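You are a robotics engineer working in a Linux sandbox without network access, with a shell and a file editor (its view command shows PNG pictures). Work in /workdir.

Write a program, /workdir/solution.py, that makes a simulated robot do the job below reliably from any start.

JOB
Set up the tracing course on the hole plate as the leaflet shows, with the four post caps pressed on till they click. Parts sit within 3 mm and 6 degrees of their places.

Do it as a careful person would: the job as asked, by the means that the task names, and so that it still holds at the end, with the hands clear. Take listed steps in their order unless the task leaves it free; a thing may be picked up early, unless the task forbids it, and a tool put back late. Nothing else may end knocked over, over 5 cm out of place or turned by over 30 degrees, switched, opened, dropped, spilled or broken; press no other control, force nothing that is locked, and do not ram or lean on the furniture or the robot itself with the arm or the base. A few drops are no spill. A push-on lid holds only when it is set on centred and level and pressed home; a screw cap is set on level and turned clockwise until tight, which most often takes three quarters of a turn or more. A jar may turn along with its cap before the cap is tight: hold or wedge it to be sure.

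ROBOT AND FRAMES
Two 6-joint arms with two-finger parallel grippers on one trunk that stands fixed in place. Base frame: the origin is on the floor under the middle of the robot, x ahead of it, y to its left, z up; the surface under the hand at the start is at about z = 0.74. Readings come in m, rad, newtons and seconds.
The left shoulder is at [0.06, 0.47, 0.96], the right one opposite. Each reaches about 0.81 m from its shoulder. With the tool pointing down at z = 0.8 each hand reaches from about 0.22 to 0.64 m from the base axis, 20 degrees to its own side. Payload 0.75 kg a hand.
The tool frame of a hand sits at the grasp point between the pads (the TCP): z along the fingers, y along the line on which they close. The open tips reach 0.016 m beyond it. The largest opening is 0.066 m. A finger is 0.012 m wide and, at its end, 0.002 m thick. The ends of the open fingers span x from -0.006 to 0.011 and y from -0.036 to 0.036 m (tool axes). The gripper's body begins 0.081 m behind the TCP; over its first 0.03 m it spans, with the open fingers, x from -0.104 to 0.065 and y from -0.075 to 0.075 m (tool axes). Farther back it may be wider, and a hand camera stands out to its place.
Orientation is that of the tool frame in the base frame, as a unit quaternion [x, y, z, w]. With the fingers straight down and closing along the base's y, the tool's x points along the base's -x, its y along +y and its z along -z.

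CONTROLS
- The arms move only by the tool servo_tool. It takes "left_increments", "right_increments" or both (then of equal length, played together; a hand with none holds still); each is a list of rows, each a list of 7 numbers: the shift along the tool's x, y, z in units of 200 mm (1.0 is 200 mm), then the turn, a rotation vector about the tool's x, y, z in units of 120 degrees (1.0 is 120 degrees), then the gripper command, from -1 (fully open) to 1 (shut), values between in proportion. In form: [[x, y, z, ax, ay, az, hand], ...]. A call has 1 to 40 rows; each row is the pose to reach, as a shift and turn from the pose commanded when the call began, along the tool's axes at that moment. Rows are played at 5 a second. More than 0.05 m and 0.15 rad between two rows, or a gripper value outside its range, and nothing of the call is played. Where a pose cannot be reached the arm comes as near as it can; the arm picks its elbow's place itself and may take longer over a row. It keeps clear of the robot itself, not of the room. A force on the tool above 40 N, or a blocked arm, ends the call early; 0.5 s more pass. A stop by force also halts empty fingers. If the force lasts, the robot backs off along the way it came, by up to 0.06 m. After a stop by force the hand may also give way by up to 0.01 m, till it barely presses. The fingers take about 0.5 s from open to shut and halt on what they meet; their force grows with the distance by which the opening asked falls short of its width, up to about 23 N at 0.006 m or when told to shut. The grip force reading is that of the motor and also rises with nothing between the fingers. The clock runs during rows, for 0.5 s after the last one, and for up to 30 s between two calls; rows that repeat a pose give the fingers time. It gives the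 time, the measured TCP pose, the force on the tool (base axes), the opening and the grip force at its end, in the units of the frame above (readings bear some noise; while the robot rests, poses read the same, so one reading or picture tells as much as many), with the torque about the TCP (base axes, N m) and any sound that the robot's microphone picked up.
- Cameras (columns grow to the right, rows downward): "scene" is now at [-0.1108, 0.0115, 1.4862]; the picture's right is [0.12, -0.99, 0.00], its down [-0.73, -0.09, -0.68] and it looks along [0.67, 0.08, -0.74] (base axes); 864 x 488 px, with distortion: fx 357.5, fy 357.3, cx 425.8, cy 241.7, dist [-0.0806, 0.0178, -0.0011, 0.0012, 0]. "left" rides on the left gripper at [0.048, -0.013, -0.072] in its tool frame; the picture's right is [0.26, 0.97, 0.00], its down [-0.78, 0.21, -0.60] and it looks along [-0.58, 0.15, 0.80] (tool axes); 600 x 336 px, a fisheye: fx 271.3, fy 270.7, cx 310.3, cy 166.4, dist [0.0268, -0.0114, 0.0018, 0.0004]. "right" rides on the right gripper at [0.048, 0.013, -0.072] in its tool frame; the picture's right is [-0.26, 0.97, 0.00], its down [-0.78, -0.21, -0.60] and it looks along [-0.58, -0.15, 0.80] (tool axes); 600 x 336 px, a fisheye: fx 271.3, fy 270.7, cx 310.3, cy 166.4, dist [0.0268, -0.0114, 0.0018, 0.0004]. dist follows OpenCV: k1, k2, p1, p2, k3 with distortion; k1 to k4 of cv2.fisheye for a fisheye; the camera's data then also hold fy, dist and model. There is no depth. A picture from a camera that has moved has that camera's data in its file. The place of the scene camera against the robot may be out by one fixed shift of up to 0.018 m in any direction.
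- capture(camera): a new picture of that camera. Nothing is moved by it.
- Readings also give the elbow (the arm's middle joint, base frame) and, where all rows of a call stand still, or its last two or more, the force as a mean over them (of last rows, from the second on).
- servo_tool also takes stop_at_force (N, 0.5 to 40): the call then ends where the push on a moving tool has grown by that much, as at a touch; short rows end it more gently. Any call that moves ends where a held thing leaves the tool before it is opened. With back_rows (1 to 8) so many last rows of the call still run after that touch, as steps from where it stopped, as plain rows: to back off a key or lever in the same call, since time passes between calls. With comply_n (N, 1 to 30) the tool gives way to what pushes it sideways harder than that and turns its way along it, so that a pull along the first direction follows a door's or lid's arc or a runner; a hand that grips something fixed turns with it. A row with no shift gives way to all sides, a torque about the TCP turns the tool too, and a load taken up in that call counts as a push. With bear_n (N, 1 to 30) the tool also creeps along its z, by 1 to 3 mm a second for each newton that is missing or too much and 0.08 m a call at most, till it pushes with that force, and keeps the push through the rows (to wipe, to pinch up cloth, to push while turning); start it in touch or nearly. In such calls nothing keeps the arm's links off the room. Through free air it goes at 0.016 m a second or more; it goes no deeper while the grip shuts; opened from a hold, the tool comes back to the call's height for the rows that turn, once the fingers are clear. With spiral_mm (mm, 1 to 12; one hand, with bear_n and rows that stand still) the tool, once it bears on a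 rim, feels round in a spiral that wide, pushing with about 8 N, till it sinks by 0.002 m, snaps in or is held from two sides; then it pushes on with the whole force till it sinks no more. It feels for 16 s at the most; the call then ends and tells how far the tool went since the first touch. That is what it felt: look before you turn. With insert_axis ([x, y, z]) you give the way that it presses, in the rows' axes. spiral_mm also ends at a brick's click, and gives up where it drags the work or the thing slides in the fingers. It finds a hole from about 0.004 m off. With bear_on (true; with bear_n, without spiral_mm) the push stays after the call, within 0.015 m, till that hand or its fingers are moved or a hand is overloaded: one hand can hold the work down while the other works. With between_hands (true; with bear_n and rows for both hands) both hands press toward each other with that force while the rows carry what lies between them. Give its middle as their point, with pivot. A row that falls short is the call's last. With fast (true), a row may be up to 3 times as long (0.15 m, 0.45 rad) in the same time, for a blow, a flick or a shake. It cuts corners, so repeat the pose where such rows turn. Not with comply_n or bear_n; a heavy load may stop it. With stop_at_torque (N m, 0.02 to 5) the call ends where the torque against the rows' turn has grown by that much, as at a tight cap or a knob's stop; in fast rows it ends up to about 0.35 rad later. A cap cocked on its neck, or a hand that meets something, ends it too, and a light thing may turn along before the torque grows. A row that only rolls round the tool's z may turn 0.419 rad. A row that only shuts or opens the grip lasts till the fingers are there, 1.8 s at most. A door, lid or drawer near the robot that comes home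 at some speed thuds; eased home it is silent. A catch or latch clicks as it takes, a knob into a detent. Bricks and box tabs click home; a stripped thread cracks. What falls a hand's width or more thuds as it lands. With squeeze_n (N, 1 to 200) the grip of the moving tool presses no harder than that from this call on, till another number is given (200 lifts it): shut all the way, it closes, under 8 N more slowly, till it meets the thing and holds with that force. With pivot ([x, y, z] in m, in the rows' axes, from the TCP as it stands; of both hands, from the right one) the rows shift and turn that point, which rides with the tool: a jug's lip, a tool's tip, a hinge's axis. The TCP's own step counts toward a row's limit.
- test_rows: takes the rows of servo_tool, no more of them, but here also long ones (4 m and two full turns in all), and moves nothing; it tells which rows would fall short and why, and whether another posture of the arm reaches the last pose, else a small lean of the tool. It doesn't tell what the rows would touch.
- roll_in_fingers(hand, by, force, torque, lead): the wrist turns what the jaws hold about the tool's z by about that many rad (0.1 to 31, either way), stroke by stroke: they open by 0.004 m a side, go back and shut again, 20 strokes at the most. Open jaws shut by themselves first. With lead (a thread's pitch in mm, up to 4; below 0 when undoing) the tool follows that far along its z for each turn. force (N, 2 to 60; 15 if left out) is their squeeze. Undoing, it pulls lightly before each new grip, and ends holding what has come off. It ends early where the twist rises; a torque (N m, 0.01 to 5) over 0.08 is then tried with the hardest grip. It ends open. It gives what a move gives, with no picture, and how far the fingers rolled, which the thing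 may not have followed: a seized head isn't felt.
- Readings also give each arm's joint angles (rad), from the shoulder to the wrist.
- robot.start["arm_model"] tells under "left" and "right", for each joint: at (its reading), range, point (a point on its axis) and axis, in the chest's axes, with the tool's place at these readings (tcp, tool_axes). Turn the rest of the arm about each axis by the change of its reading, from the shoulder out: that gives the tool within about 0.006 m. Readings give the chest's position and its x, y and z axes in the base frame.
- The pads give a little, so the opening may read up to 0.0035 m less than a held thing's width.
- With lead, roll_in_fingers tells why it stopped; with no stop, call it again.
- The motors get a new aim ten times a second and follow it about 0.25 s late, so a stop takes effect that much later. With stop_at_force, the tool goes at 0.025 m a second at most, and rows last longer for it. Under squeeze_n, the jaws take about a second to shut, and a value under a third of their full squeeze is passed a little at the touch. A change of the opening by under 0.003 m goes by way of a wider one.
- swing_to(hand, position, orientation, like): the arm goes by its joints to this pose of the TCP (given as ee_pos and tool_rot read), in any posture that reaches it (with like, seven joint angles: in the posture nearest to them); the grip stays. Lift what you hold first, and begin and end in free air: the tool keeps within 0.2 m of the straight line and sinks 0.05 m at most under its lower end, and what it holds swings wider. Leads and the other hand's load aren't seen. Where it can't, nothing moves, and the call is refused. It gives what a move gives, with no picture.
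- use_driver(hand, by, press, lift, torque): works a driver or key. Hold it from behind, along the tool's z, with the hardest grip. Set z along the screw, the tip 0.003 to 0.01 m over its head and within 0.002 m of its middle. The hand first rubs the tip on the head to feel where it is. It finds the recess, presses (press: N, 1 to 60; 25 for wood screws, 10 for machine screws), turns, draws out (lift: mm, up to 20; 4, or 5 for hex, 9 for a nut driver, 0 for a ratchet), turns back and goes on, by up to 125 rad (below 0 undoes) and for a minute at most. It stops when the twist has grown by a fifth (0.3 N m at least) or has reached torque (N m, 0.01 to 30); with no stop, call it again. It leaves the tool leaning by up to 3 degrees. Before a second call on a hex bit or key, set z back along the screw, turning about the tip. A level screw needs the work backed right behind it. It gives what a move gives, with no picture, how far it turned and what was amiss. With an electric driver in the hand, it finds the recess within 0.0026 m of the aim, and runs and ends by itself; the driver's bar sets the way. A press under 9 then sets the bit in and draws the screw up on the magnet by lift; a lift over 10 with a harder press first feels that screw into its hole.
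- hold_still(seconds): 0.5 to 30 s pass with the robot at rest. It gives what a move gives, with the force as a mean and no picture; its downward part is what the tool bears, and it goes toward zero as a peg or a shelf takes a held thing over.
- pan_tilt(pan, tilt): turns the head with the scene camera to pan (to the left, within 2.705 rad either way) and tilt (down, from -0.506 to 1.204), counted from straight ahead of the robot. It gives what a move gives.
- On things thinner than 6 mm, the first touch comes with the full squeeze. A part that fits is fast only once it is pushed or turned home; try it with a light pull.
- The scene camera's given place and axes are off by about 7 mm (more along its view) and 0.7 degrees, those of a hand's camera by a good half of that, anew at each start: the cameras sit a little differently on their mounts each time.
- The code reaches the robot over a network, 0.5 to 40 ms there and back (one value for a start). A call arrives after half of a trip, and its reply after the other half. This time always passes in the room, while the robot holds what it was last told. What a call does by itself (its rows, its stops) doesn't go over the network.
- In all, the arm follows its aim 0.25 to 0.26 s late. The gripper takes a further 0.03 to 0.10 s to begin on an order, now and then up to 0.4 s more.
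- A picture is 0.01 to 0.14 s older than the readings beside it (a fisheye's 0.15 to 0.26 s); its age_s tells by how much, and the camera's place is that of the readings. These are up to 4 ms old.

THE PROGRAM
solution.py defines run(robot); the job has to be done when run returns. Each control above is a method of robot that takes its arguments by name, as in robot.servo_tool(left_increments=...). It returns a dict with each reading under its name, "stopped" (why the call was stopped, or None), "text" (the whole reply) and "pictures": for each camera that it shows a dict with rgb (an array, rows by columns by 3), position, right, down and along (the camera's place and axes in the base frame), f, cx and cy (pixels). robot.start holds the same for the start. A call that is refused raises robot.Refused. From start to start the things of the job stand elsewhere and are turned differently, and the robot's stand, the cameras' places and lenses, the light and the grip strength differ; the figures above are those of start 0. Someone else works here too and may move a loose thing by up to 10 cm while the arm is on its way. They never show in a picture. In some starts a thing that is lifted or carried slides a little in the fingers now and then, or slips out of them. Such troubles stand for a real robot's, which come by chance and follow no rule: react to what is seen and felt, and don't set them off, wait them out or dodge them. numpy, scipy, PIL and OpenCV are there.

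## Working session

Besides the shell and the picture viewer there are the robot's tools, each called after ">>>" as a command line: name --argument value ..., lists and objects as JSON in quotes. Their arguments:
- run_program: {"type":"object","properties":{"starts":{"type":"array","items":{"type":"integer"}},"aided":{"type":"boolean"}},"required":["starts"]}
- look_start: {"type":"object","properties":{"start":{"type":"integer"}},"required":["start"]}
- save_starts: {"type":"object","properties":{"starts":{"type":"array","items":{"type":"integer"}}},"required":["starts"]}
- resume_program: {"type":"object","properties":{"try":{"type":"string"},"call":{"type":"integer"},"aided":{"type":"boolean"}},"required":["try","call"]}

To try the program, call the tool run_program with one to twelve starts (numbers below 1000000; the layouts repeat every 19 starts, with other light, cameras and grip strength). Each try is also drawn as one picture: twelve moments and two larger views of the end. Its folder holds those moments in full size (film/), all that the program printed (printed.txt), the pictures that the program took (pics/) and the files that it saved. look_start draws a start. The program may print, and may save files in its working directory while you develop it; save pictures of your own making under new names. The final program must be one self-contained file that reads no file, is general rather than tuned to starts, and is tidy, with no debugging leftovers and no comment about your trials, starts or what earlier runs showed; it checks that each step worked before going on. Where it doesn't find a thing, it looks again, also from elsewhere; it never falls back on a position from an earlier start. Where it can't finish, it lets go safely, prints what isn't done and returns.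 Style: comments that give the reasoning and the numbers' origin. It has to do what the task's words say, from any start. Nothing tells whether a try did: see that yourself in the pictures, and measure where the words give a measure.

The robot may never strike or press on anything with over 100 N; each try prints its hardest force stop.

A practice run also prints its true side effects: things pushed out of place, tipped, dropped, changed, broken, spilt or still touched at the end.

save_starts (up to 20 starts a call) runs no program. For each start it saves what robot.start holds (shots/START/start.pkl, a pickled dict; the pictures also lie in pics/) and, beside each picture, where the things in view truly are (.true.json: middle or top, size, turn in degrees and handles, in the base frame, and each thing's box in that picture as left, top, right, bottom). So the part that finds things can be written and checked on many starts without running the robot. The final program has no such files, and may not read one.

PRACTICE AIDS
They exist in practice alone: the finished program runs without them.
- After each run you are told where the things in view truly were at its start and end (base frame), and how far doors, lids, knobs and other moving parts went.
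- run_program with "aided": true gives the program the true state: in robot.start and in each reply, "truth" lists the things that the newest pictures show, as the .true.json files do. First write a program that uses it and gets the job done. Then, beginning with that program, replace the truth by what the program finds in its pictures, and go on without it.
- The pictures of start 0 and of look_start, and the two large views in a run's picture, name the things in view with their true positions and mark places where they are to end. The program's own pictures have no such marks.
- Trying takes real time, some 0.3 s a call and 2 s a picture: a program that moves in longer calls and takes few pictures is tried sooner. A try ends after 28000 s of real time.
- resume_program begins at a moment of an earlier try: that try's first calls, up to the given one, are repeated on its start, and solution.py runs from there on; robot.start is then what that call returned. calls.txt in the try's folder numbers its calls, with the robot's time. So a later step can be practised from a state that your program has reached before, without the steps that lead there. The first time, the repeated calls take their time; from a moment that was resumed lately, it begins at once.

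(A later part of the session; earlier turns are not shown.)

```bash
cd /workdir/dev; cat src/52_parts.py src/55_fit.py src/60_bench.py
```

```text
# ---------------------------------------------------------------- the parts and the leaflet
# Sizes are in mm and were measured on close-up pictures. A part's frame has its origin in the
# middle of its underside, z up and, for a contour, x along the bar.

class Kind:
    """One sort of part. It has its colour up to the height tinted, most of it about the height middle.

    holds lists where the pads may take it, as (x, height, width there, dislike).
    """

    def __init__(self, name, family, pieces, colour, tinted, middle, width, holds):
        self.name, self.family, self.colour, self.holds = name, family, colour, holds
        self.tinted, self.middle, self.width = tinted * MM, middle * MM, width * MM
        self.shape = Shape(pieces)
        self.skin = self.shape.skin(4 * MM)
        self.height = self.skin[:, 2].max()
        self.pegged = family in ('pin', 'post')
        self.ends = np.outer([-1, 1] if family == 'contour' else [0], [HOLE_SPAN, 0, 0])    # its peg or holes
        # In a hole the peg does not show.
        self.seated_shape = Shape(pieces[1:]) if self.pegged else self.shape


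def heights(width, *best_first):
    return [(0, height, width, 0.12 * rank) for rank, height in enumerate(best_first)]


def pin(name, colour, tinted, middle, *head):
    body = [(9.3, 14), (9.9, 14.6), (9.9, 27.4), (9.3, 28)]
    return Kind(name, 'pin', lathe(PEG_PROFILE, body, *head), colour, tinted, middle, 20, heights(20, 23, 25.5, 21, 27.5))


def contour(name, colour, half_wire):
    """A bar with a hole near each end and a 5 mm wire, symmetric about the middle, on two collars."""
    path = np.array(half_wire + [(-x, z) for x, z in half_wire[-2::-1]])
    knots = [lathe(ball_profile(2.5, z, 4), count=8)[0] + [x * MM, 0, 0] for x, z in path]
    marks = [lathe(profile, count=16)[0] + [side * x * MM, 0, 0] for side in (-1, 1)
             for x, profile in ((60, [(4.5, 8), (4.5, 8.05)]), (35.5, [(4.3, 8), (4.3, 10)]))]
    wire = [np.concatenate(pair) for pair in zip(knots, knots[1:])]
    # The deeper the fingers reach past the bar and the nearer its middle, the safer it hangs.
    holds = [(x, height, 22, dislike + (x / 25) ** 2) for x in (0, -10, 10, -20, 20)
             for height, dislike in ((1.5, 0), (4, 0.3), (7.5, 1))]
    return Kind(name, 'contour', [slab(142, 22, 0, 8, 7)] + marks + wire, colour, 8.02, 4, 22, holds)


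PEG = 14 * MM               # length of the 8 mm peg under each pin and post
HOLE_SPAN = 60 * MM         # from a contour's middle to each of its holes
STEM_TOP = 58 * MM          # of a post above the plate; its shoulder is at 30 mm
PEG_PROFILE = [(3, 0), (4, 1), (4, 14)]
START_CONE = pin('start cone', 'green', 58, 27, [(9, 28), (0.6, 58)])
FINISH_CONE = pin('finish cone', 'red', 58, 27, [(9, 28), (0.6, 58)])
BALL = pin('gauge ball', 'black', 28.1, 19, [(3, 28), (3, 47)], ball_profile(10, 56))
TEACH = pin('teach point', 'brass', 70, 26, [(3.9, 28), (3.9, 53), (0.3, 70)])
POST = Kind('post', 'post', lathe(PEG_PROFILE, [(8.4, 14), (9, 14.6), (9, 43.4), (8.4, 44)],
                                  [(4, 44), (4, 69.5), (3.2, 71.3), (2, 72)]), 'polished steel', 72, 32, 18,
            heights(18, 33, 38, 27))
ZIGZAG = contour('zigzag contour', 'black', [(35.5, 10), (35.5, 52), (32, 58), (15, 32), (0, 62)])
WAVE = contour('wave contour', 'blue', [(35.5, 10), (35, 32), (30, 52), (22, 59.5), (13, 50), (0, 33)])
ARCH = contour('arch contour', 'red', [(35.5, 10), (35.5, 35), (32, 50), (24, 61), (13, 67.5), (0, 69.5)])
RING = Kind('ring', 'ring', lathe([(9.9, 0), (9.9, 8)], [(4.5, 8), (4.5, 8.05)]), 'steel', 8.02, 4, 20, heights(20, 7.8))
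CAP = Kind('cap', 'cap', lathe([(8.9, 0), (8.9, 14), (6.5, 18)]), 'orange', 18, 9, 18, heights(18, 10, 12, 14))


class Step:
    """One part's place: its holes and the height of its underside above the plate."""

    def __init__(self, kind, holes, height):
        self.kind, self.holes, self.height = kind, holes.split(), height * MM
        self.name = f"{kind.name} at {'-'.join(self.holes)}"


# The leaflet in its order. Like parts that follow each other are in one of its pictures.
COURSE = [Step(START_CONE, 'A2', -14), Step(FINISH_CONE, 'F3', -14), Step(BALL, 'D3', -14), Step(TEACH, 'C2', -14),
          *[Step(POST, hole, -14) for hole in ('B1', 'E1', 'B4', 'E4')],
          Step(ZIGZAG, 'B4 E4', 30), Step(WAVE, 'B1 E1', 30), Step(ARCH, 'B1 B4', 38),
          *[Step(RING, hole, 38) for hole in ('E1', 'E4')],
          *[Step(CAP, hole, 47) for hole in ('B1', 'E1', 'B4', 'E4')]]

PLATE_SIZE = np.array([0.25, 0.18])
BOARD_SIZE = np.array([0.25, 0.21])
BOARD = Shape([slab(*BOARD_SIZE / MM, -22, 0, 5)])


class Part:
    def __init__(self, kind, pose):
        self.kind, self.pose = kind, pose
        self.step = None            # the step of the leaflet that it has been put in place for

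    @property
    def middle(self):
        return self.pose.to_world(self.kind.middle * UP)


def is_upright(pose):
    return pose.R[2, 2] > 0.9


def shape_at(kind, pose):
    """What shows of a part at this pose."""
    in_hole = abs(pose.p[2] - (DECK_Z - PEG)) < 4 * MM and is_upright(pose)
    return kind.seated_shape if in_hole else kind.shape


# ---------------------------------------------------------------- fitting a shape to pictures

def edge_strength(view, pixels, normals):
    """Relative change of colour per pixel across a line with these normals."""
    change = sample(view.slope_x, pixels) * normals[..., :1] + sample(view.slope_y, pixels) * normals[..., 1:]
    return np.sqrt(np.sum(change ** 2, axis=-1))


def find_edges(view, pixels, normals, reach):
    """For each point of an outline: how far out along its normal the edge lies, and a weight."""
    steps = np.linspace(-reach, reach, int(8 * reach) + 1)
    strength = edge_strength(view, pixels[:, None] + steps[:, None] * normals[:, None], normals[:, None])
    is_peak = (strength[:, 1:-1] >= strength[:, :-2]) & (strength[:, 1:-1] > strength[:, 2:])
    merit = is_peak * np.sqrt(strength[:, 1:-1]) * np.exp(-(steps[1:-1] / reach) ** 2)
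    best, rows = merit.argmax(axis=1) + 1, np.arange(len(pixels))
    before, peak, after = (strength[rows, best + k] for k in (-1, 0, 1))
    finer = np.clip(0.5 * (after - before) / np.maximum(2 * peak - before - after, 1e-9), -0.5, 0.5)
    weight = (merit.max(axis=1) > 0) * peak ** 2 / (peak ** 2 + 0.03 ** 2)
    return steps[best] + finer * (steps[1] - steps[0]), weight


def fit_shape(views, shape, start, spread, reaches=(4, 3, 2, 1.5)):
    """Moves a shape onto its edges in the views; returns its pose and the share of its outline found.

    spread gives the uncertainty of start: three shifts and three turns along the part's own axes.
    """
    x, found = np.zeros(6), 0.0

    def place(values):
        return start * Pose().nudged(values * spread)

    for reach in reaches:
        slopes, gaps, weights = [], [], []
        for view in views:
            points, pixels, normals = outline(view, shape, place(x))
            seen = view.shows(pixels)
            points, pixels, normals = points[seen], pixels[seen], normals[seen]
            gap, weight = find_edges(view, pixels, normals, reach)
            moved = [view.project(place(x + 0.01 * e).to_world(points)) - pixels for e in np.eye(6)]
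            slopes.append(np.sum(np.array(moved) * normals, axis=2).T / 0.01)
            gaps.append(gap)
            weights.append(weight)
        slope, gap, weight = map(np.concatenate, (slopes, gaps, weights))
        if len(gap) < 6:
            return start, 0.0
        step = np.zeros(6)
        for width in (reach, reach / 2, reach / 4, reach / 4):
            trust = weight / (1 + ((gap - slope @ step) / width) ** 2) ** 2 / 0.8 ** 2
            step = np.linalg.solve((slope.T * trust) @ slope + np.eye(6), (slope.T * trust) @ gap - x)
        x = x + step
        found = np.mean(weight * (np.abs(gap - slope @ step) < 0.8))
    return place(x), found


def likeness(view, kind, pose, shifts):
    """How well (0 to 1) a part fits a picture at each of these shifts, and the share of it that is in view.

    Most of the score is for edges that run along its outline; edges that cross it count against it,
    so clutter scores nothing. The rest is for its colour inside and not outside. A true part has over
    0.25 of its colour just inside the outline; an outline with less than 0.2 loses most of its score.
    """
    size = view.focal[0] * kind.width / np.linalg.norm(pose.p - view.pose.p)
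    points, _, normals = outline(view, shape_at(kind, pose), pose, max(2.0, size / 6))
    pixels = view.project(pose.to_world(points)[None] + shifts[:, None])
    seen = view.shows(pixels)
    across, along = (edge_strength(view, pixels, way[None]) ** 2 for way in (normals, normals[:, ::-1] * [1, -1]))
    sharp = (across - along) / (across + along + 0.012 ** 2)        # 0.012: about the pictures' grain
    edges = np.sum(seen * sharp, axis=1) / (seen.sum(axis=1) + 3)
    tinted = seen & (points[:, 2] <= kind.tinted)
    inside, outside = (sample(view.colour(kind.colour), pixels + normals * step * max(1.5, size / 12)) for step in (-1, 1))
    # Steel looks like the table and the plate, so in front of those only its edges speak for it.
    colour = inside * (1 - (1 - np.maximum(sharp, 0) if 'steel' in kind.colour else 0.8) * outside)
    count = tinted.sum(axis=1) + 3
    edges *= np.minimum(0.4 + 3 * (np.sum(tinted * inside, axis=1) + 0.6) / count, 1)
    return 0.65 * edges + 0.35 * np.sum(tinted * colour, axis=1) / count, seen.mean(axis=1)


# ---------------------------------------------------------------- the bench and the room on it

# What stands 8 mm proud of the boards, in a board's frame (x away from the robot): the blocks
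# under the contours and the pegs for the rings on one, the pegs for the caps on the other.
CONTOUR_RACK = np.array([(x + along, y + across, 8) for x in (-21, 34, 89) for y in (-42, 42)
                         for along in range(-16, 17, 4) for across in (-4, 4)]
                        + [(-88 + a, y + b, 8) for y in (-35, 35) for a in (-2, 2) for b in (-2, 2)]) * MM
CAP_RACK = np.array([(-80 + a, y + b, 8) for y in (-75, -25, 25, 75) for a in (-2, 2) for b in (-2, 2)]) * MM


def on_deck(decks, points, margin=0.0):
    """Whether points lie over the plate or a board; a deck is (pose, size)."""
    over = np.zeros(np.shape(points)[:-1], bool)
    for pose, size in decks:
        over |= np.all(np.abs(pose.to_local(points)[..., :2]) < size / 2 + margin, axis=-1)
    return over


class Bench:
    """Where everything is, as far as we know."""

    def __init__(self, plate):
        self.plate, self.boards = plate, []
        self.front = np.inf             # x of the table's front edge
        self.back = np.inf              # x of the foot of the leaflet, at the least
        self.racks = np.zeros((0, 3))
        self.parts = []

    @property
    def decks(self):
        return [(self.plate, PLATE_SIZE)] + [(board, BOARD_SIZE) for board in self.boards]

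    def complete(self):
        """Adds what follows from the parts' places: which rack is on which board, and the free depth."""
        caps = np.array([part.pose.p for part in self.parts if part.kind in (POST, CAP)]).reshape(-1, 3)
        self.racks = self.racks[:0]
        for board in self.boards:
            has_caps = on_deck([(board, BOARD_SIZE)], caps).any()
            self.racks = np.r_[self.racks, board.to_world(CAP_RACK if has_caps else CONTOUR_RACK)]
        depths = [pose.p[0] + np.abs(pose.R[0, :2]) @ size / 2 for pose, size in self.decks]
        self.back = max(depths + [part.middle[0] + 0.02 for part in self.parts])

    def place(self, step):
        """The pose that a step of the leaflet asks for."""
        holes = np.array([HOLES[name] for name in step.holes])
        return self.plate * Pose(holes.mean(axis=0) + step.height * UP, rot_z(heading(holes[-1] - holes[0])))

    def on_plate(self, pose):
        return bool(on_deck(self.decks[:1], pose.p)) and pose.p[2] > DECK_Z - PEG - 4 * MM

    def move_plate(self, plate):
        """The plate was seen elsewhere; what stands on it has gone along."""
        plate = Pose([*plate.p[:2], DECK_Z], rot_z(heading(plate.R[:, 0])))
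        change = plate * self.plate.inv()
        for part in self.parts:
            if self.on_plate(part.pose):
                part.pose = change * part.pose
        self.plate = plate

    def socket(self, kind, pose):
        """How deep a part at this pose stands in a hole or on a board's peg."""
        if not is_upright(pose) or not on_deck(self.decks, pose.p):
            return 0.0
        if kind.pegged:
            return PEG * (pose.p[2] < DECK_Z - PEG / 2)
        if self.on_plate(pose):
            return max(DECK_Z + STEM_TOP - pose.p[2], 0) * (pose.p[2] > DECK_Z + 0.025)
        on_peg = np.linalg.norm(self.racks[:, :2] - pose.p[:2], axis=1).min(initial=1) < 6 * MM
        return 8 * MM * (on_peg and kind.family != 'contour')

    def on_stems(self, kind, pose):
        return not kind.pegged and self.on_plate(pose) and self.socket(kind, pose) > 0

    def at_rest(self, part):
        """A part's pose without the millimetre or two by which a fit may have it sunk or floating."""
        sunk = self.socket(part.kind, part.pose) * part.kind.pegged
        gap = self.ground(part.middle) - sunk - part.pose.to_world(part.kind.skin)[:, 2].min()
        return part.pose.shifted(gap * (abs(gap) < 3 * MM) * UP)

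    def assembly(self, frame):
        """The parts put in place within 0.14 m of a frame, as one shape in that frame; None if there are none."""
        pieces = [(frame.inv() * part.pose).to_world(piece) for part in self.parts
                  if part.step and np.linalg.norm(part.pose.p - frame.p) < 0.14 for piece in part.kind.seated_shape.pieces]
        return Shape(pieces) if pieces else None

    def points(self, without=None):
        """Points all over everything that stands on the table and the decks."""
        return np.concatenate([self.racks, self.plate.to_world(NAME_BAR)]
                              + [part.pose.to_world(part.kind.skin) for part in self.parts if part is not without])

    def safe_height(self):
        """Above this nothing is in the way; a contour on its board, the tallest loose thing, ends at 0.842."""
        return max(0.842, self.points()[:, 2].max()) + 0.018

    def ground(self, points, margin=0.0):
        return np.where(on_deck(self.decks, points, margin), DECK_Z, TABLE_Z)


FINGER_SHAPE, BODY_SHAPE = Shape(FINGER), Shape(HAND_BODY)
FINGER_SKIN, BODY_SKIN = FINGER_SHAPE.skin(6 * MM), BODY_SHAPE.skin(15 * MM)


def hand_skin(gap):
    return np.concatenate([BODY_SKIN] + [(FINGER_SKIN + [0, gap / 2, 0]) * [1, sign, 1] for sign in (-1, 1)])


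def tightness(bench, points, tool, gap):
    """How near the hand comes to the points or the ground: 0 with room to spare, inf if it may touch.

    The fingers are placed by sight to about a millimetre, and the body's outline is known to
    about 3 mm; the cost is 1 at twice that. Only the fingertips may skim the ground.
    """
    local = tool.to_local(points)
    local = local[(np.abs(local[:, 1]) < 0.1) & (np.abs(local[:, 0] + 0.025) < 0.11) & (local[:, 2] < 0.03)]
    folded = np.c_[local[:, 0], np.abs(local[:, 1]) - gap / 2, local[:, 2]]
    hand = tool.to_world(hand_skin(gap))
    above = hand[:, 2] - bench.ground(hand, 3 * MM)
    body = hand[:len(BODY_SKIN)]
    finger_room = FINGER_SHAPE.distance(folded[np.abs(folded[:, 0]) < 0.045]).min(initial=1) / MM
    body_room = min(BODY_SHAPE.distance(local[local[:, 2] < -0.05]).min(initial=1), above[:len(body)].min(),
                    np.min(bench.back + 0.6 * (body[:, 2] - TABLE_Z) - body[:, 0])) / (3 * MM)  # the leaflet leans back
    if finger_room < 0.7 or body_room < 0.5 or above.min() < 0.6 * MM:
        return np.inf
    return np.exp(0.9 * (2 - finger_room)) + np.exp(1.2 * (2 - body_room))
```

```bash
cd /workdir/dev; cat src/65_plan.py; 
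```

```text
# ---------------------------------------------------------------- planning grips and ways

LEG_COST = 2.0          # of one pick and place, on the scale of the costs below


def strain(cal, tool):
    """How awkward a pose is for an arm; inf where it cannot be held and moved about with care.

    A nearly straight elbow or wrist turns small steps of the tool into big ones of the joints.
    """
    q = inverse(cal.side, tool)
    if q is None or inward(tool).any():
        return np.inf
    q = q - cal.x[:6]
    if not (-0.3 < q[1] < 1.213 and q[2] > 0.52 and abs(q[3]) < 1.9 and 0.25 < q[4] < 2.1 and abs(q[5]) < 2.9):
        return np.inf
    return 0.15 * q[3] ** 2 + 0.08 * q[5] ** 2 + 25 * max(0.8 - q[2], 0) ** 2 + np.exp((q[1] - 1.2) / 0.02)


class Grip:
    """One way to hold a part: the pads' middle at its point pad, where it has this width.

    The hand is tilted about the line on which the jaws close, towards the heading turn in the part's frame.
    That line is level with the part upright or, with on_edge, with the part fallen on its side.
    """

    def __init__(self, cost, pad, width, tilt, turn, on_edge):
        self.cost, self.pad, self.width, self.tilt = cost, pad, width, tilt
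        self.on_wire = bool(width < 7 * MM)
        axes = rot_vec([-90 * DEG * on_edge, 0, 0]) @ tool_axes(turn, tilt)
        self.pose = Pose(pad - axes @ PAD, axes)        # of the tool in the part's frame

    def entry(self, tool):
        """Where the open hand comes down to a tool pose from. To a leg it slants in under the bend of the wire."""
        return tool.shifted(0.015 * UP - 0.025 * self.on_wire * tool.R[:, 2] * [1, 1, 0])

    def fouls(self, kind):
        """Whether the shut fingers touch the part anywhere but near their pads, which would twist it."""
        local = self.pose.to_local(kind.skin[np.linalg.norm(kind.skin - self.pad, axis=1) > 0.016])
        return FINGER_SHAPE.distance(np.c_[local[:, 0], np.abs(local[:, 1]) - 2 * MM, local[:, 2]]).min() < 0.7 * MM

    def resembles(self, other):
        change = self.pose.inv() * other.pose
        return np.linalg.norm(vec_of(change.R)) < 12 * DEG and np.linalg.norm(change.p) < 12 * MM


def grips_of(kind):
    """Some tilt shows the camera a part's lower end; much tilt reaches farther or stands up a lying part."""
    def grip(x, height, width, dislike, tilt, turn=0, on_edge=False):
        cost = min(((tilt - (20 if kind.pegged else 10)) / 40) ** 2, 1.7) + dislike
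        return Grip(cost, np.array([x, 2 * on_edge, height]) * MM, width * MM, tilt * DEG, turn * DEG, on_edge)

    if kind.family != 'contour':
        tilts = np.r_[np.arange(-130, 131, 10), np.arange(-55, 56, 10), 47.5, 52.5]
        return [grip(*hold, tilt) for tilt in tilts for hold in kind.holds]
    bar = [grip(*hold, tilt) for tilt in range(-40, 51, 5) for hold in kind.holds]
    # A leg of the wire can be taken from any side. That serves where the bar is hemmed in, lies across
    # the arm's reach or has fallen over. With the camera above the bar's middle, neither hole shows.
    legs = [grip(35.5, height, 5, dislike + 0.3 * np.cos(turn * DEG), tilt, turn) for turn in range(0, 360, 15)
            for height, dislike, tilts in ((21, 1.6, range(0, 51, 10)), (27, 1.9, (35, 45, 55))) for tilt in tilts]
    for leg in legs:
        leg.cost += 1.5 * leg.fouls(kind)
    # Taken by its edge, a fallen bar can be lifted out from between other things and laid down in the open.
    edge = [grip(x, 4, 8, 1.5 + (x / 30) ** 2, tilt, turn, True)
            for x in (0, -10, 10, -20, 20) for tilt in range(-45, 46, 15) for turn in (0, 180)]
    return bar + legs + edge


class Station:
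    """A pose at which a part may be picked up or put down, and how each arm can hold it there."""

    def __init__(self, planner, pose, risk=0.0):
        self.planner, self.pose, self.risk = planner, pose, risk
        self.tried = {}
        kind = planner.kind
        self.on_stems = planner.bench.on_stems(kind, pose)
        self.rises = [0, planner.bench.socket(kind, pose)] if self.on_stems else [0]
        self.others = planner.points[np.linalg.norm(planner.points - pose.p, axis=1) < 0.26]
        self.points = np.r_[self.others, pose.to_world(kind.skin)]
        if kind.family == 'contour':
            self.spins = [0, np.pi]
        elif abs(pose.R[2, 2]) > 0.9:
            self.spins = np.arange(0, 360, 10) * DEG
        else:       # lying: the jaws close level
            self.spins = heading(pose.R[2]) + np.array([0, np.pi])

    def hold(self, side, number):
        """The cheapest way for an arm to use this grip here: (cost, spun pose of the part, opening)."""
        if (side, number) not in self.tried:
            planner, best = self.planner, (np.inf, None, None)
            grip = planner.grips[number]
            spun = [self.pose * Pose(R=rot_z(spin)) for spin in self.spins]
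            costs = [max(strain(planner.cals[side], pose.shifted(rise * UP) * grip.pose) for rise in self.rises)
                     if (pose.R @ grip.pose.R)[2, 2] < -0.55 else np.inf for pose in spun]
            for k in np.argsort(costs):
                if costs[k] >= best[0] - 0.15:
                    break
                for wider, dislike in ((14 * MM, 0), (9 * MM, 0.3)):
                    cost = costs[k] + dislike + self.crowding(side, spun[k] * grip.pose, grip, grip.width + wider)
                    if cost < best[0]:
                        best = (cost, spun[k], grip.width + wider)
                    if cost < costs[k] + 0.4:
                        break
            self.tried[side, number] = best
        return self.tried[side, number]

    def crowding(self, side, tool, grip, opening):
        """Cost of coming down to the tool's pose, closing and lifting; inf if the hand would touch anything."""
        if abs(inward(tool.shifted(0.1 * tool.R[:, 2] / tool.R[2, 2]))[1]) > 0.02:
            return np.inf           # the first look, from farther back along the fingers, would be at the wall
        entry = grip.entry(tool)
        stages = [(tool.shifted(rise * UP), self.points, opening) for rise in (0, 0.013)]
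        stages += [(tool.shifted(rise * UP), self.others, grip.width) for rise in (0, 0.03)]
        stages += [(entry.shifted(rise * UP), self.points, opening) for rise in (0.02, 0.045) + (0,) * grip.on_wire]
        worst = 0.0
        for pose, points, gap in stages:
            if worst < np.inf:
                worst = max(worst, tightness(self.planner.bench, points, within_reach(side, pose), gap))
        return worst


class Leg:
    """One pick and place. source and target are the part's poses, spun so that the grip fits both."""

    def __init__(self, cost, side=None, grip=None, source=None, target=None, openings=None):
        self.cost, self.side, self.grip = cost, side, grip
        self.source, self.target, self.openings = source, target, openings


class Planner:
    """Finds how a part gets to a pose: in one go, or put down on the way for another arm or grip."""

    def __init__(self, bench, cals, part, failed=()):
        self.bench, self.cals, self.part, self.kind = bench, cals, part, part.kind
        self.failed = failed        # legs that went wrong with this kind of part
        self.points = bench.points(without=part)
        self.grips = sorted(grips_of(part.kind), key=lambda grip: grip.cost)

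    def leg(self, source, target, limit=np.inf):
        best = Leg(np.inf)
        for number, grip in enumerate(self.grips):
            if grip.cost + LEG_COST + target.risk >= min(best.cost - 0.1, limit):
                break
            for side in self.cals:
                cost = grip.cost + LEG_COST + target.risk
                cost += 2.8 * (grip.on_wire and target.on_stems)        # a stem's tip easily swings a bar held so
                cost += 0.7 * sum(leg.side == side and leg.grip.resembles(grip) for leg in self.failed)
                first, second = (target, source) if (side, number) in target.tried else (source, target)
                if cost + first.hold(side, number)[0] < best.cost:
                    second.hold(side, number)
                    pick, put = source.hold(side, number), target.hold(side, number)
                    if cost + pick[0] + put[0] < best.cost:
                        best = Leg(cost + pick[0] + put[0], side, grip, pick[1], put[1], (pick[2], put[2]))
        return best

    def room_at(self, pose):
        """Level distance between the part at this pose and the nearest other thing."""
        skin = pose.to_world(self.kind.skin)[:, :2]
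        return cKDTree(skin).query(self.points[:, :2])[0].min()

    def on_table(self, resting, yaws):
        """Up to 40 unlike poses on the bare table, handiest first. The table runs on past both boards."""
        bench, skin, chosen = self.bench, self.kind.skin[::5], []
        sides = [pose.p[1] for pose, _ in bench.decks]
        spots = level_grid((bench.front + 0.025, 0.55), (min(sides) - 0.2, max(sides) + 0.2), TABLE_Z, 0.02).reshape(-1, 3)
        for spot in sorted(spots, key=lambda spot: abs(spot[1] - bench.plate.p[1] / 2) + abs(spot[0] - 0.33)):
            for pose in (Pose(spot, rot_z(yaw * DEG)) * resting for yaw in yaws):
                points = pose.to_world(skin)
                if points[:, 0].min() > bench.front + 0.015 and not on_deck(bench.decks, points, 0.014).any() and all(
                        np.linalg.norm(pose.p - other.p) > 0.05 or np.trace(pose.R.T @ other.R) < 2.95 for other in chosen):
                    chosen.append(pose)
            if len(chosen) >= 40:
                break
        return chosen

    def stops(self):
        """Free places to put the part down on the way, each with the risk of doing so."""
        bench, kind = self.bench, self.kind
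        if kind.pegged:
            taken = {name for step in COURSE for name in step.holes}
            spots = [Pose(hole - PEG * UP) for name, hole in HOLES.items() if name not in taken]
        elif kind.family == 'contour':
            spots = []
        else:       # between the holes
            spots = [Pose(spot) for spot in level_grid((-0.08, 0.1), (-0.04, 0.06), 0, 0.04).reshape(-1, 3)]
        stops = [(bench.plate * spot, 0.0) for spot in spots]
        if kind.family == 'contour':
            stops += [(pose, 0.3) for pose in self.on_table(Pose(), (90, 70, 110, 50, 130, 25, 155, 0))]
        elif not kind.pegged:
            stops += [(pose, 0.3) for pose in self.on_table(Pose(), [0])]
        if not is_upright(self.part.pose):      # laid down again, in the open or the other way round
            lying = resting_poses(kind, (0, 0), 0, True)[0]
            stops += [(pose, 1.5) for pose in self.on_table(lying, range(0, 360, 45))]
        rooms = [self.room_at(pose) for pose, _ in stops]
        return [Station(self, pose, risk + np.exp(-room / 0.012)) for (pose, risk), room in zip(stops, rooms) if room > 0.01]

    def route(self, goal, most=3):
        """The cheapest legs to the goal, or None."""
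        source, target = Station(self, self.bench.at_rest(self.part)), Station(self, goal)
        best = [self.leg(source, target)]

        def total(legs):
            return sum(leg.cost for leg in legs)

        if most > 1 and total(best) > 2 * LEG_COST + 0.5:
            stops = self.stops()
            firsts = [self.leg(source, stop, total(best) - LEG_COST) for stop in stops]
            for stop, first in sorted(zip(stops, firsts), key=lambda entry: entry[1].cost):
                if first.cost + LEG_COST < total(best):
                    best = min(best, [first, self.leg(stop, target, total(best) - first.cost)], key=total)
            if most > 2 and total(best) == np.inf:
                lasts = [self.leg(stop, target) for stop in stops]
                pairs = sorted(((first.cost + last.cost + other.risk, k, n) for k, first in enumerate(firsts)
                                for n, (last, other) in enumerate(zip(lasts, stops)) if k != n), key=lambda pair: pair[0])
                for least, k, n in pairs:
                    if least + LEG_COST + 1 >= total(best):
                        break
                    best = min(best, [firsts[k], self.leg(stops[k], stops[n]), lasts[n]], key=total)
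        return best if total(best) < np.inf else None
```

```bash
cd /workdir/dev; cat src/70_search.py src/90_run.py; 
```

```text
# ---------------------------------------------------------------- finding things

FOUND = 0.42        # likeness that makes a find worth going to; from afar true parts score 0.47 to 0.8
SURE = 0.55         # likeness that ends the search


def masked(view, parts):
    """The view with these parts left out."""
    view = copy.copy(view)
    for part in parts:
        view.free = view.free * (1 - paint(view, shape_at(part.kind, part.pose).pieces, part.pose))
    return view


def best_views(views, kind, pose, count):
    """The views that show a part at this pose best: whole and from near."""
    points = pose.to_world(kind.skin[::max(1, len(kind.skin) // 12)])
    merit = np.array([np.mean(view.shows(view.project(points))) ** 2 / np.linalg.norm(pose.p - view.pose.p)
                      for view in views])
    return [views[k] for k in np.argsort(-merit)[:count] if merit[k] > max(0.45 * merit.max(), 1.2)]


def score_grid(views, kind, pose, reach, step):
    """Level shifts within reach and a part's likeness at each, as a mean over the views.

    The views disagree by a millimetre or two, so each counts with its best score one step around.
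    """
    count = int(round(reach / step))
    shifts = level_grid(*[(-count * step, (count + 0.5) * step)] * 2, 0, step)
    total, weight = 0, 0.02 if len(views) == 1 else 0.05
    for view in views:
        score, seen = (x.reshape(shifts.shape[:2]) for x in likeness(view, kind, pose, shifts.reshape(-1, 3)))
        total = total + seen * (0.7 * cv2.dilate(score, np.ones((3, 3))) + 0.3 * score)
        weight = weight + seen
    return shifts.reshape(-1, 3), (np.zeros(shifts.shape[:2]) + total / weight).ravel()


def score_at(views, kind, pose):
    return score_grid(views, kind, pose, 0.6 * MM, 0.6 * MM)[1].max()


def play(kind, pose):
    """How far a resting part may be from a first guess: shifts and turns along its own axes."""
    vertical = np.abs(pose.R[2])
    if kind.family == 'contour':        # it may lie askew across the board's blocks
        return np.r_[(6 - 2 * vertical) * MM, ([1, 2, 1] + 5 * vertical) * DEG]
    if vertical[2] > 0.9:
        return np.array([4 * MM, 4 * MM, 1.2 * MM, 0, 0, 0])
    return np.r_[(4 - 2.8 * vertical) * MM, (1 + 9 * vertical[:2]) * DEG, 0]


def hollowness(views, point, axes):
    """Evidence from all views that a cap's end, with its middle here and facing along the axes' z, has the hole.

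    The hole is about half as bright as the face round it; the closed end is even.
    """
    angles = np.linspace(0, 2 * np.pi, 12, endpoint=False)
    circle = np.c_[np.cos(angles), np.sin(angles)] @ axes[:, :2].T
    evidence = 0.0
    for view in views:
        sight = view.pose.p - point
        pixels = view.project(point + np.array([2, 5.5])[:, None, None] * MM * circle)
        if unit(sight) @ axes[:, 2] > 0.3 and view.shows(pixels).all():
            inner, outer = sample(view.grey, pixels)
            evidence += (0.82 - np.mean(np.sort(inner)[:6]) / (np.median(outer) + 1)) * (sight @ axes[:, 2]) / (sight @ sight)
    return evidence


def hole_down(views, pose):
    """A cap's outline is much the same end for end, so its hole has to tell which end is which."""
    flipped = pose * Pose(CAP.height * UP, rot_y(np.pi))
    return max((pose, flipped), key=lambda way: hollowness(views, way.p, -way.R))


def refine(views, kind, pose, spread=None):
    """A part's pose fitted to the views, and its likeness there."""
    views = best_views(views, kind, pose, 3)
    if not views:
        return pose, 0.0
    reaches = (7, 5, 3, 2, 1.5) if kind.family == 'contour' else (3, 2, 1.5)
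    pose = fit_shape(views, shape_at(kind, pose), pose, play(kind, pose) if spread is None else spread, reaches)[0]
    return pose, score_at(views, kind, pose)


def climb(views, kind, pose):
    """A contour that fell may rest on an edge or on other parts; its lean and height are found step by step."""
    views, middle, best = best_views(views, kind, pose, 3), Pose(0.02 * UP), 0.0
    steps = np.diag([0, 0, 7 * MM, 12 * DEG, 6 * DEG, 4 * DEG])[2:]
    for _ in range(8):
        trials = [pose] + [pose.shifted(step[:3]) * middle * Pose(R=rot_vec(step[3:])) * middle.inv()
                           for step in np.r_[steps, -steps]]
        grids = [score_grid(views, kind, trial, 0.01, 2 * MM) for trial in trials]
        k = int(np.argmax([scores.max() for _, scores in grids]))
        shifts, scores = grids[k]
        if scores.max() < best + 0.01:
            break
        pose, best = trials[k].shifted(shifts[scores.argmax()]), scores.max()
    return pose


def resting_poses(kind, point, level, toppled):
    """The ways in which a part may stand or, if toppled, lie on a level with its middle over a point."""
    x, y = point[:2]
    if kind.family == 'contour' and toppled:        # lying flat, it is on the wire's top at 9 degrees past level
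        return [Pose([x, y, level + 0.012], rot_z(yaw * DEG) @ rot_vec([lean * DEG, 0, 0]))
                for lean in (99, 50, 8) for yaw in np.arange(0, 360, 7.5)]
    if kind.family == 'contour':
        lift = 4 * MM if level == DECK_Z else 0     # halfway between the board and its 8 mm blocks
        return [Pose([x, y, level + lift], rot_z(yaw)) for yaw in np.arange(0, 180, 7.5) * DEG]
    if toppled and kind is RING:                    # too flat to stay on its edge
        return []
    if not toppled:
        sunk = [PEG] if kind.pegged and level == DECK_Z else []
        return [Pose([x, y, level - depth]) for depth in sunk + [0]]
    axes = [rot_z(yaw) @ rot_y(np.pi / 2) for yaw in np.arange(0, 360, 15) * DEG]
    poses = [Pose(np.array([x, y, level + kind.width / 2]) - kind.middle * R[:, 2], R) for R in axes]
    return poses + ([Pose([x, y, level + kind.height], rot_y(np.pi))] if kind is CAP else [])


class Survey:
    """What a set of views shows of the bench. doubts are points where a closer look did not bear out a find."""

    RANGES = (0.17, 0.76), (-0.66, 0.52)        # in x and y: all that the hands can reach
    STEP = 2.5 * MM

    def __init__(self, views, bench, doubts):
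        self.views, self.bench, self.doubts = views, bench, doubts
        self.projections = {}
        empty = {hole for view in views for hole in plate_close_up(view, bench.plate)[1]}
        self.filled = bench.plate.to_world(np.delete(HOLE_POINTS, list(empty), axis=0))

    def is_filled(self, point):
        """Whether the plate's hole at this point shows as empty in none of the views."""
        return np.any(np.linalg.norm((self.filled - point)[:, :2], axis=1) < 0.01)

    def blobs(self, colour, z, smallest, agreement=0.45):
        """Patches of the level z that have a colour in most views, as their points; smallest is an area."""
        grid = level_grid(*self.RANGES, z, self.STEP)
        if z not in self.projections:
            pixels = [view.project(grid).astype(np.float32) for view in self.views]
            weights = [view.shows(at) / np.sum((grid - view.pose.p) ** 2, axis=2) for view, at in zip(self.views, pixels)]
            self.projections[z] = pixels, np.float32(weights / (np.sum(weights, axis=0) + 1))
        share = sum(sample(view.patches(colour), at) * weight for view, at, weight in zip(self.views, *self.projections[z]))
        # The closing bridges the wire that crosses a contour's bar.
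        mask = cv2.morphologyEx(np.uint8(share > agreement), cv2.MORPH_CLOSE, disc(1))
        count, labels, stats, _ = cv2.connectedComponentsWithStats(mask)
        return [grid[labels == k] for k in range(1, count) if stats[k, 4] * self.STEP ** 2 > smallest]

    def boards(self):
        found = []
        for points in self.blobs('wood', DECK_Z, 0.3 * BOARD_SIZE.prod(), 0.65):
            middle, size, angle = cv2.minAreaRect(np.float32(points[:, :2]))
            yaw = (angle + 90 * (size[1] > size[0]) + 90) % 180 - 90
            pose = Pose([*middle, DECK_Z], rot_z(yaw * DEG))
            near = [view for view in self.views if np.linalg.norm(view.pose.p - pose.p) < 0.42]
            spread = np.array([8 * MM, 8 * MM, 0, 0, 0, 3 * DEG])
            found.append(fit_shape(near, BOARD, pose, spread, (10, 8, 6, 4, 2))[0])
        return found

    def front_edge(self):
        """x of the table's front edge: the last long straight edge before the boards, else just before them."""
        decks = self.bench.decks
        limit = min(pose.p[0] - np.abs(pose.R[0, :2]) @ size / 2 for pose, size in decks[1:] or decks) - 0.02
        grid = level_grid((self.RANGES[0][0], limit), (-0.45, 0.3), TABLE_Z, self.STEP)
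        steps = np.full(grid.shape[:2], np.nan)
        for view in sorted(self.views, key=lambda view: -view.pose.p[0]):
            pixels = view.project(grid)
            grey = np.where(view.shows(pixels), np.log(sample(view.grey, pixels) + 10), np.nan)
            change = np.abs(np.roll(grey, 2, axis=0) - np.roll(grey, -2, axis=0))
            steps[2:-2] = np.where(np.isnan(change), steps, change)[2:-2]
        edges = np.nonzero(np.mean(np.nan_to_num(steps) > 0.12, axis=1) > 0.4)[0]
        return grid[edges[-1], 0, 0] if len(edges) else limit

    def patches(self, kind):
        """Patches of a kind's colour and size, as (middle, level under it, how far from it the part may be)."""
        decks, is_bar = self.bench.decks, kind.family == 'contour'
        for level, z in ((TABLE_Z, 0.745 if is_bar else 0.752), (DECK_Z, 0.771)):
            for points in self.blobs(kind.colour, z, (22 * MM if is_bar else 10 * MM) ** 2):
                middle, size, _ = cv2.minAreaRect(np.float32(points[:, :2]))
                middle = np.array([*middle, z]) if is_bar else points.mean(axis=0)
                feet = points if is_bar else middle[None]       # a bar may bridge the gap between two decks
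                carried = on_deck(decks, feet, 0.01) if level == DECK_Z else ~on_deck(decks, feet, -0.005)
                if carried.any() and (0.05 < max(size) < 0.18 if is_bar else max(size) < 0.085):
                    # A bar may be partly hidden, and a tall part's patch trails away from the camera.
                    slack = (0.142 - min(max(size), 0.142)) / 2 if is_bar else 0.3 * max(max(size) - 0.02, 0)
                    yield middle, level, 0.008 + slack

    def leads(self, kind, toppled):
        """Poses worth a closer look, as (poses about one point, reach, credit for being usual)."""
        bench = self.bench
        leads = [(resting_poses(kind, point, level, toppled), reach, -0.15 * (point[0] < bench.front))
                 for point, level, reach in self.patches(kind)]
        if toppled:         # a post does not stand out from the plate, so all of that is searched
            return leads + [(resting_poses(kind, hole, DECK_Z, True), 0.02, 0)
                            for hole in bench.plate.to_world(HOLE_POINTS) if kind is POST]
        # Steel has no colour that gives it away, so its places on the boards are looked at in any case.
        homes = {POST: [(81, y, -14) for y in (-75, -25, 25, 75)], RING: [(-88, y, 0) for y in (-35, 35)]}.get(kind, [])
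        leads += [([Pose(board.to_world(np.array(home) * MM))], 0.008 if kind is POST else 0.02, 0.08)
                  for board in bench.boards for home in homes]
        if kind.pegged:
            return leads + [([Pose(hole - PEG * UP)], 2 * MM, 0.12) for hole in self.filled]
        return leads + [([bench.place(step).shifted(rise * MM * UP) for rise in (0, 4, 8, 12)], 2 * MM, 0)
                        for step in COURSE if step.kind is kind]

    def guesses(self, views, kind, toppled):
        """The three likeliest poses of each lead, as (score, credit, part)."""
        for poses, reach, credit in self.leads(kind, toppled):
            scored = []
            for pose in poses:
                shifts, scores = score_grid(best_views(views, kind, pose, 3), kind, pose, reach, max(2 * MM, reach / 12))
                pose = pose.shifted(shifts[scores.argmax()])
                if best_views(views, kind, pose, 1):
                    scored.append((scores.max() + credit, credit, Part(kind, pose)))
            yield from sorted(scored, key=lambda guess: -guess[0])[:3]

    def find(self, kind, known, wanted):
        """Up to wanted parts of this kind apart from the known ones."""
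        found = []

        def is_new(part, others):
            if self.bench.on_stems(kind, part.pose):
                others = [other for other in others if other.kind is kind]
            return all(other.kind.shape.distance(other.pose.to_local([part.middle]))[0] > 3 * MM for other in others)

        for toppled in (False, True):
            # What lies low may be half hidden by the parts that stand round it.
            clear = [masked(view, known if toppled else []) for view in self.views]
            guesses = [guess for guess in self.guesses(clear, kind, toppled) if is_new(guess[2], known)]
            for _, credit, part in sorted(guesses, key=lambda guess: -guess[0])[:3 * wanted + 5]:
                if toppled and kind.family == 'contour':
                    part.pose = climb(clear, kind, part.pose)
                part.pose, score = refine(clear, kind, part.pose)
                if kind is CAP and not self.bench.on_stems(kind, part.pose):
                    part.pose = hole_down(clear, part.pose)
                    score += 0.03 * np.clip(hollowness(clear, part.pose.p, -part.pose.R), 0, 1)
                if score + credit > FOUND:
                    mistakes = sum(np.linalg.norm(part.middle - point) < 0.02 for point in self.doubts)
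                    found.append((score + credit - 0.1 * mistakes, part))
            chosen = []
            for score, part in sorted(found, key=lambda entry: -entry[0]):
                if is_new(part, known + [other for _, other in chosen]):
                    chosen.append((score, part))
            # A pin or a cap may look upright from afar when it lies, so that is always tried too.
            if len(chosen) >= wanted and chosen[wanted - 1][0] > SURE and kind.family not in ('pin', 'cap'):
                break
        return [part for _, part in chosen[:wanted]]


# ---------------------------------------------------------------- the job

class Job(Lookout):
    def __init__(self, robot):
        super().__init__(robot)
        self.failed = []            # (kind, leg) of what went wrong; the planner shies away from the like

    def open_steps(self):
        done = [part.step for part in self.bench.parts] if self.bench else []
        return [step for step in COURSE if step not in done]

    def next_move(self):
        """The part, step and legs to go on with. Of like steps the farthest comes first, while there is room."""
        bench, steps = self.bench, self.open_steps()
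        kind = steps[0].kind
        steps = sorted((step for step in steps if step.kind is kind),
                       key=lambda step: -min(np.linalg.norm(bench.place(step).p - shoulder(side)) for side in SIDES))
        parts = [part for part in bench.parts if part.kind is kind and part.step is None]
        if not parts:
            raise Mishap(f'no {kind.name} is to be seen')
        parts.sort(key=lambda part: (not bench.on_plate(part.pose), np.linalg.norm(part.pose.p - bench.plate.p)))
        # One that is at its place already, though not home, stays there.
        pairs = [(part, step) for step in steps for part in parts
                 if np.linalg.norm((part.pose.p - bench.place(step).p)[:2]) < 0.012]
        cals = {side: arm.cal for side, arm in self.arms.items()}
        for part, step in pairs + [(part, steps[0]) for part in parts]:
            legs = Planner(bench, cals, part, [leg for what, leg in self.failed if what is kind]).route(bench.place(step))
            if legs:
                return part, step, legs
        raise Mishap(f'there is no way to bring the {steps[0].name}')

    def work(self):
        """Takes one part one leg further."""
        part, step, legs = self.next_move()
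        carry = Carry(self, part, legs[0], step if len(legs) == 1 else None)
        try:
            carry.run()
        except Exception:
            self.failed.append((part.kind, legs[0]))
            carry.give_up()
            raise

    def review(self):
        """A last look: a part that is missing from its place and lies elsewhere has to be put in again."""
        bench, survey = self.bench, self.survey()
        for part in [part for part in bench.parts if part.kind is not POST]:        # the caps vouch for the posts
            if refine(survey.views, part.kind, part.pose, np.repeat([1 * MM, 0], 3))[1] < SEEN:
                others = [other for other in bench.parts if other is not part]
                for stray in survey.find(part.kind, others, 1):
                    if np.linalg.norm((stray.middle - part.middle)[:2]) > 0.02:
                        part.pose, part.step = stray.pose, None
                        raise Mishap(f'the {part.kind.name} has left its place')


def run(robot):
    job = Job(robot)
    # After each mishap the bench is looked over anew, each time from slightly different places.
    shifts = itertools.cycle(np.array([(0, 0, 0), (0.03, 0.05, -0.03), (-0.03, -0.05, -0.03), (0.02, -0.1, 0.02)]))
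    futile = 0                      # mishaps since the last step that was done
    for shift in itertools.islice(shifts, 25):
        left = len(job.open_steps())
        try:
            job.use(None)
            if job.bench is None:
                job.calibrate()
            job.survey(shift)
            for _ in range(4 * len(COURSE)):
                if job.open_steps():
                    job.work()
            job.review()
            break
        except Exception as trouble:
            print('Looking again:', trouble)
        futile = futile + 1 if len(job.open_steps()) >= left else 0
        if futile == 6:
            break
    try:
        job.use(None)
    except (Mishap, robot.Refused) as trouble:
        print('The hands are not parked:', trouble)
    left = [step.name for step in job.open_steps()]
    print('Not done: ' + ', '.join(left) if left else 'The course is set up.')
```

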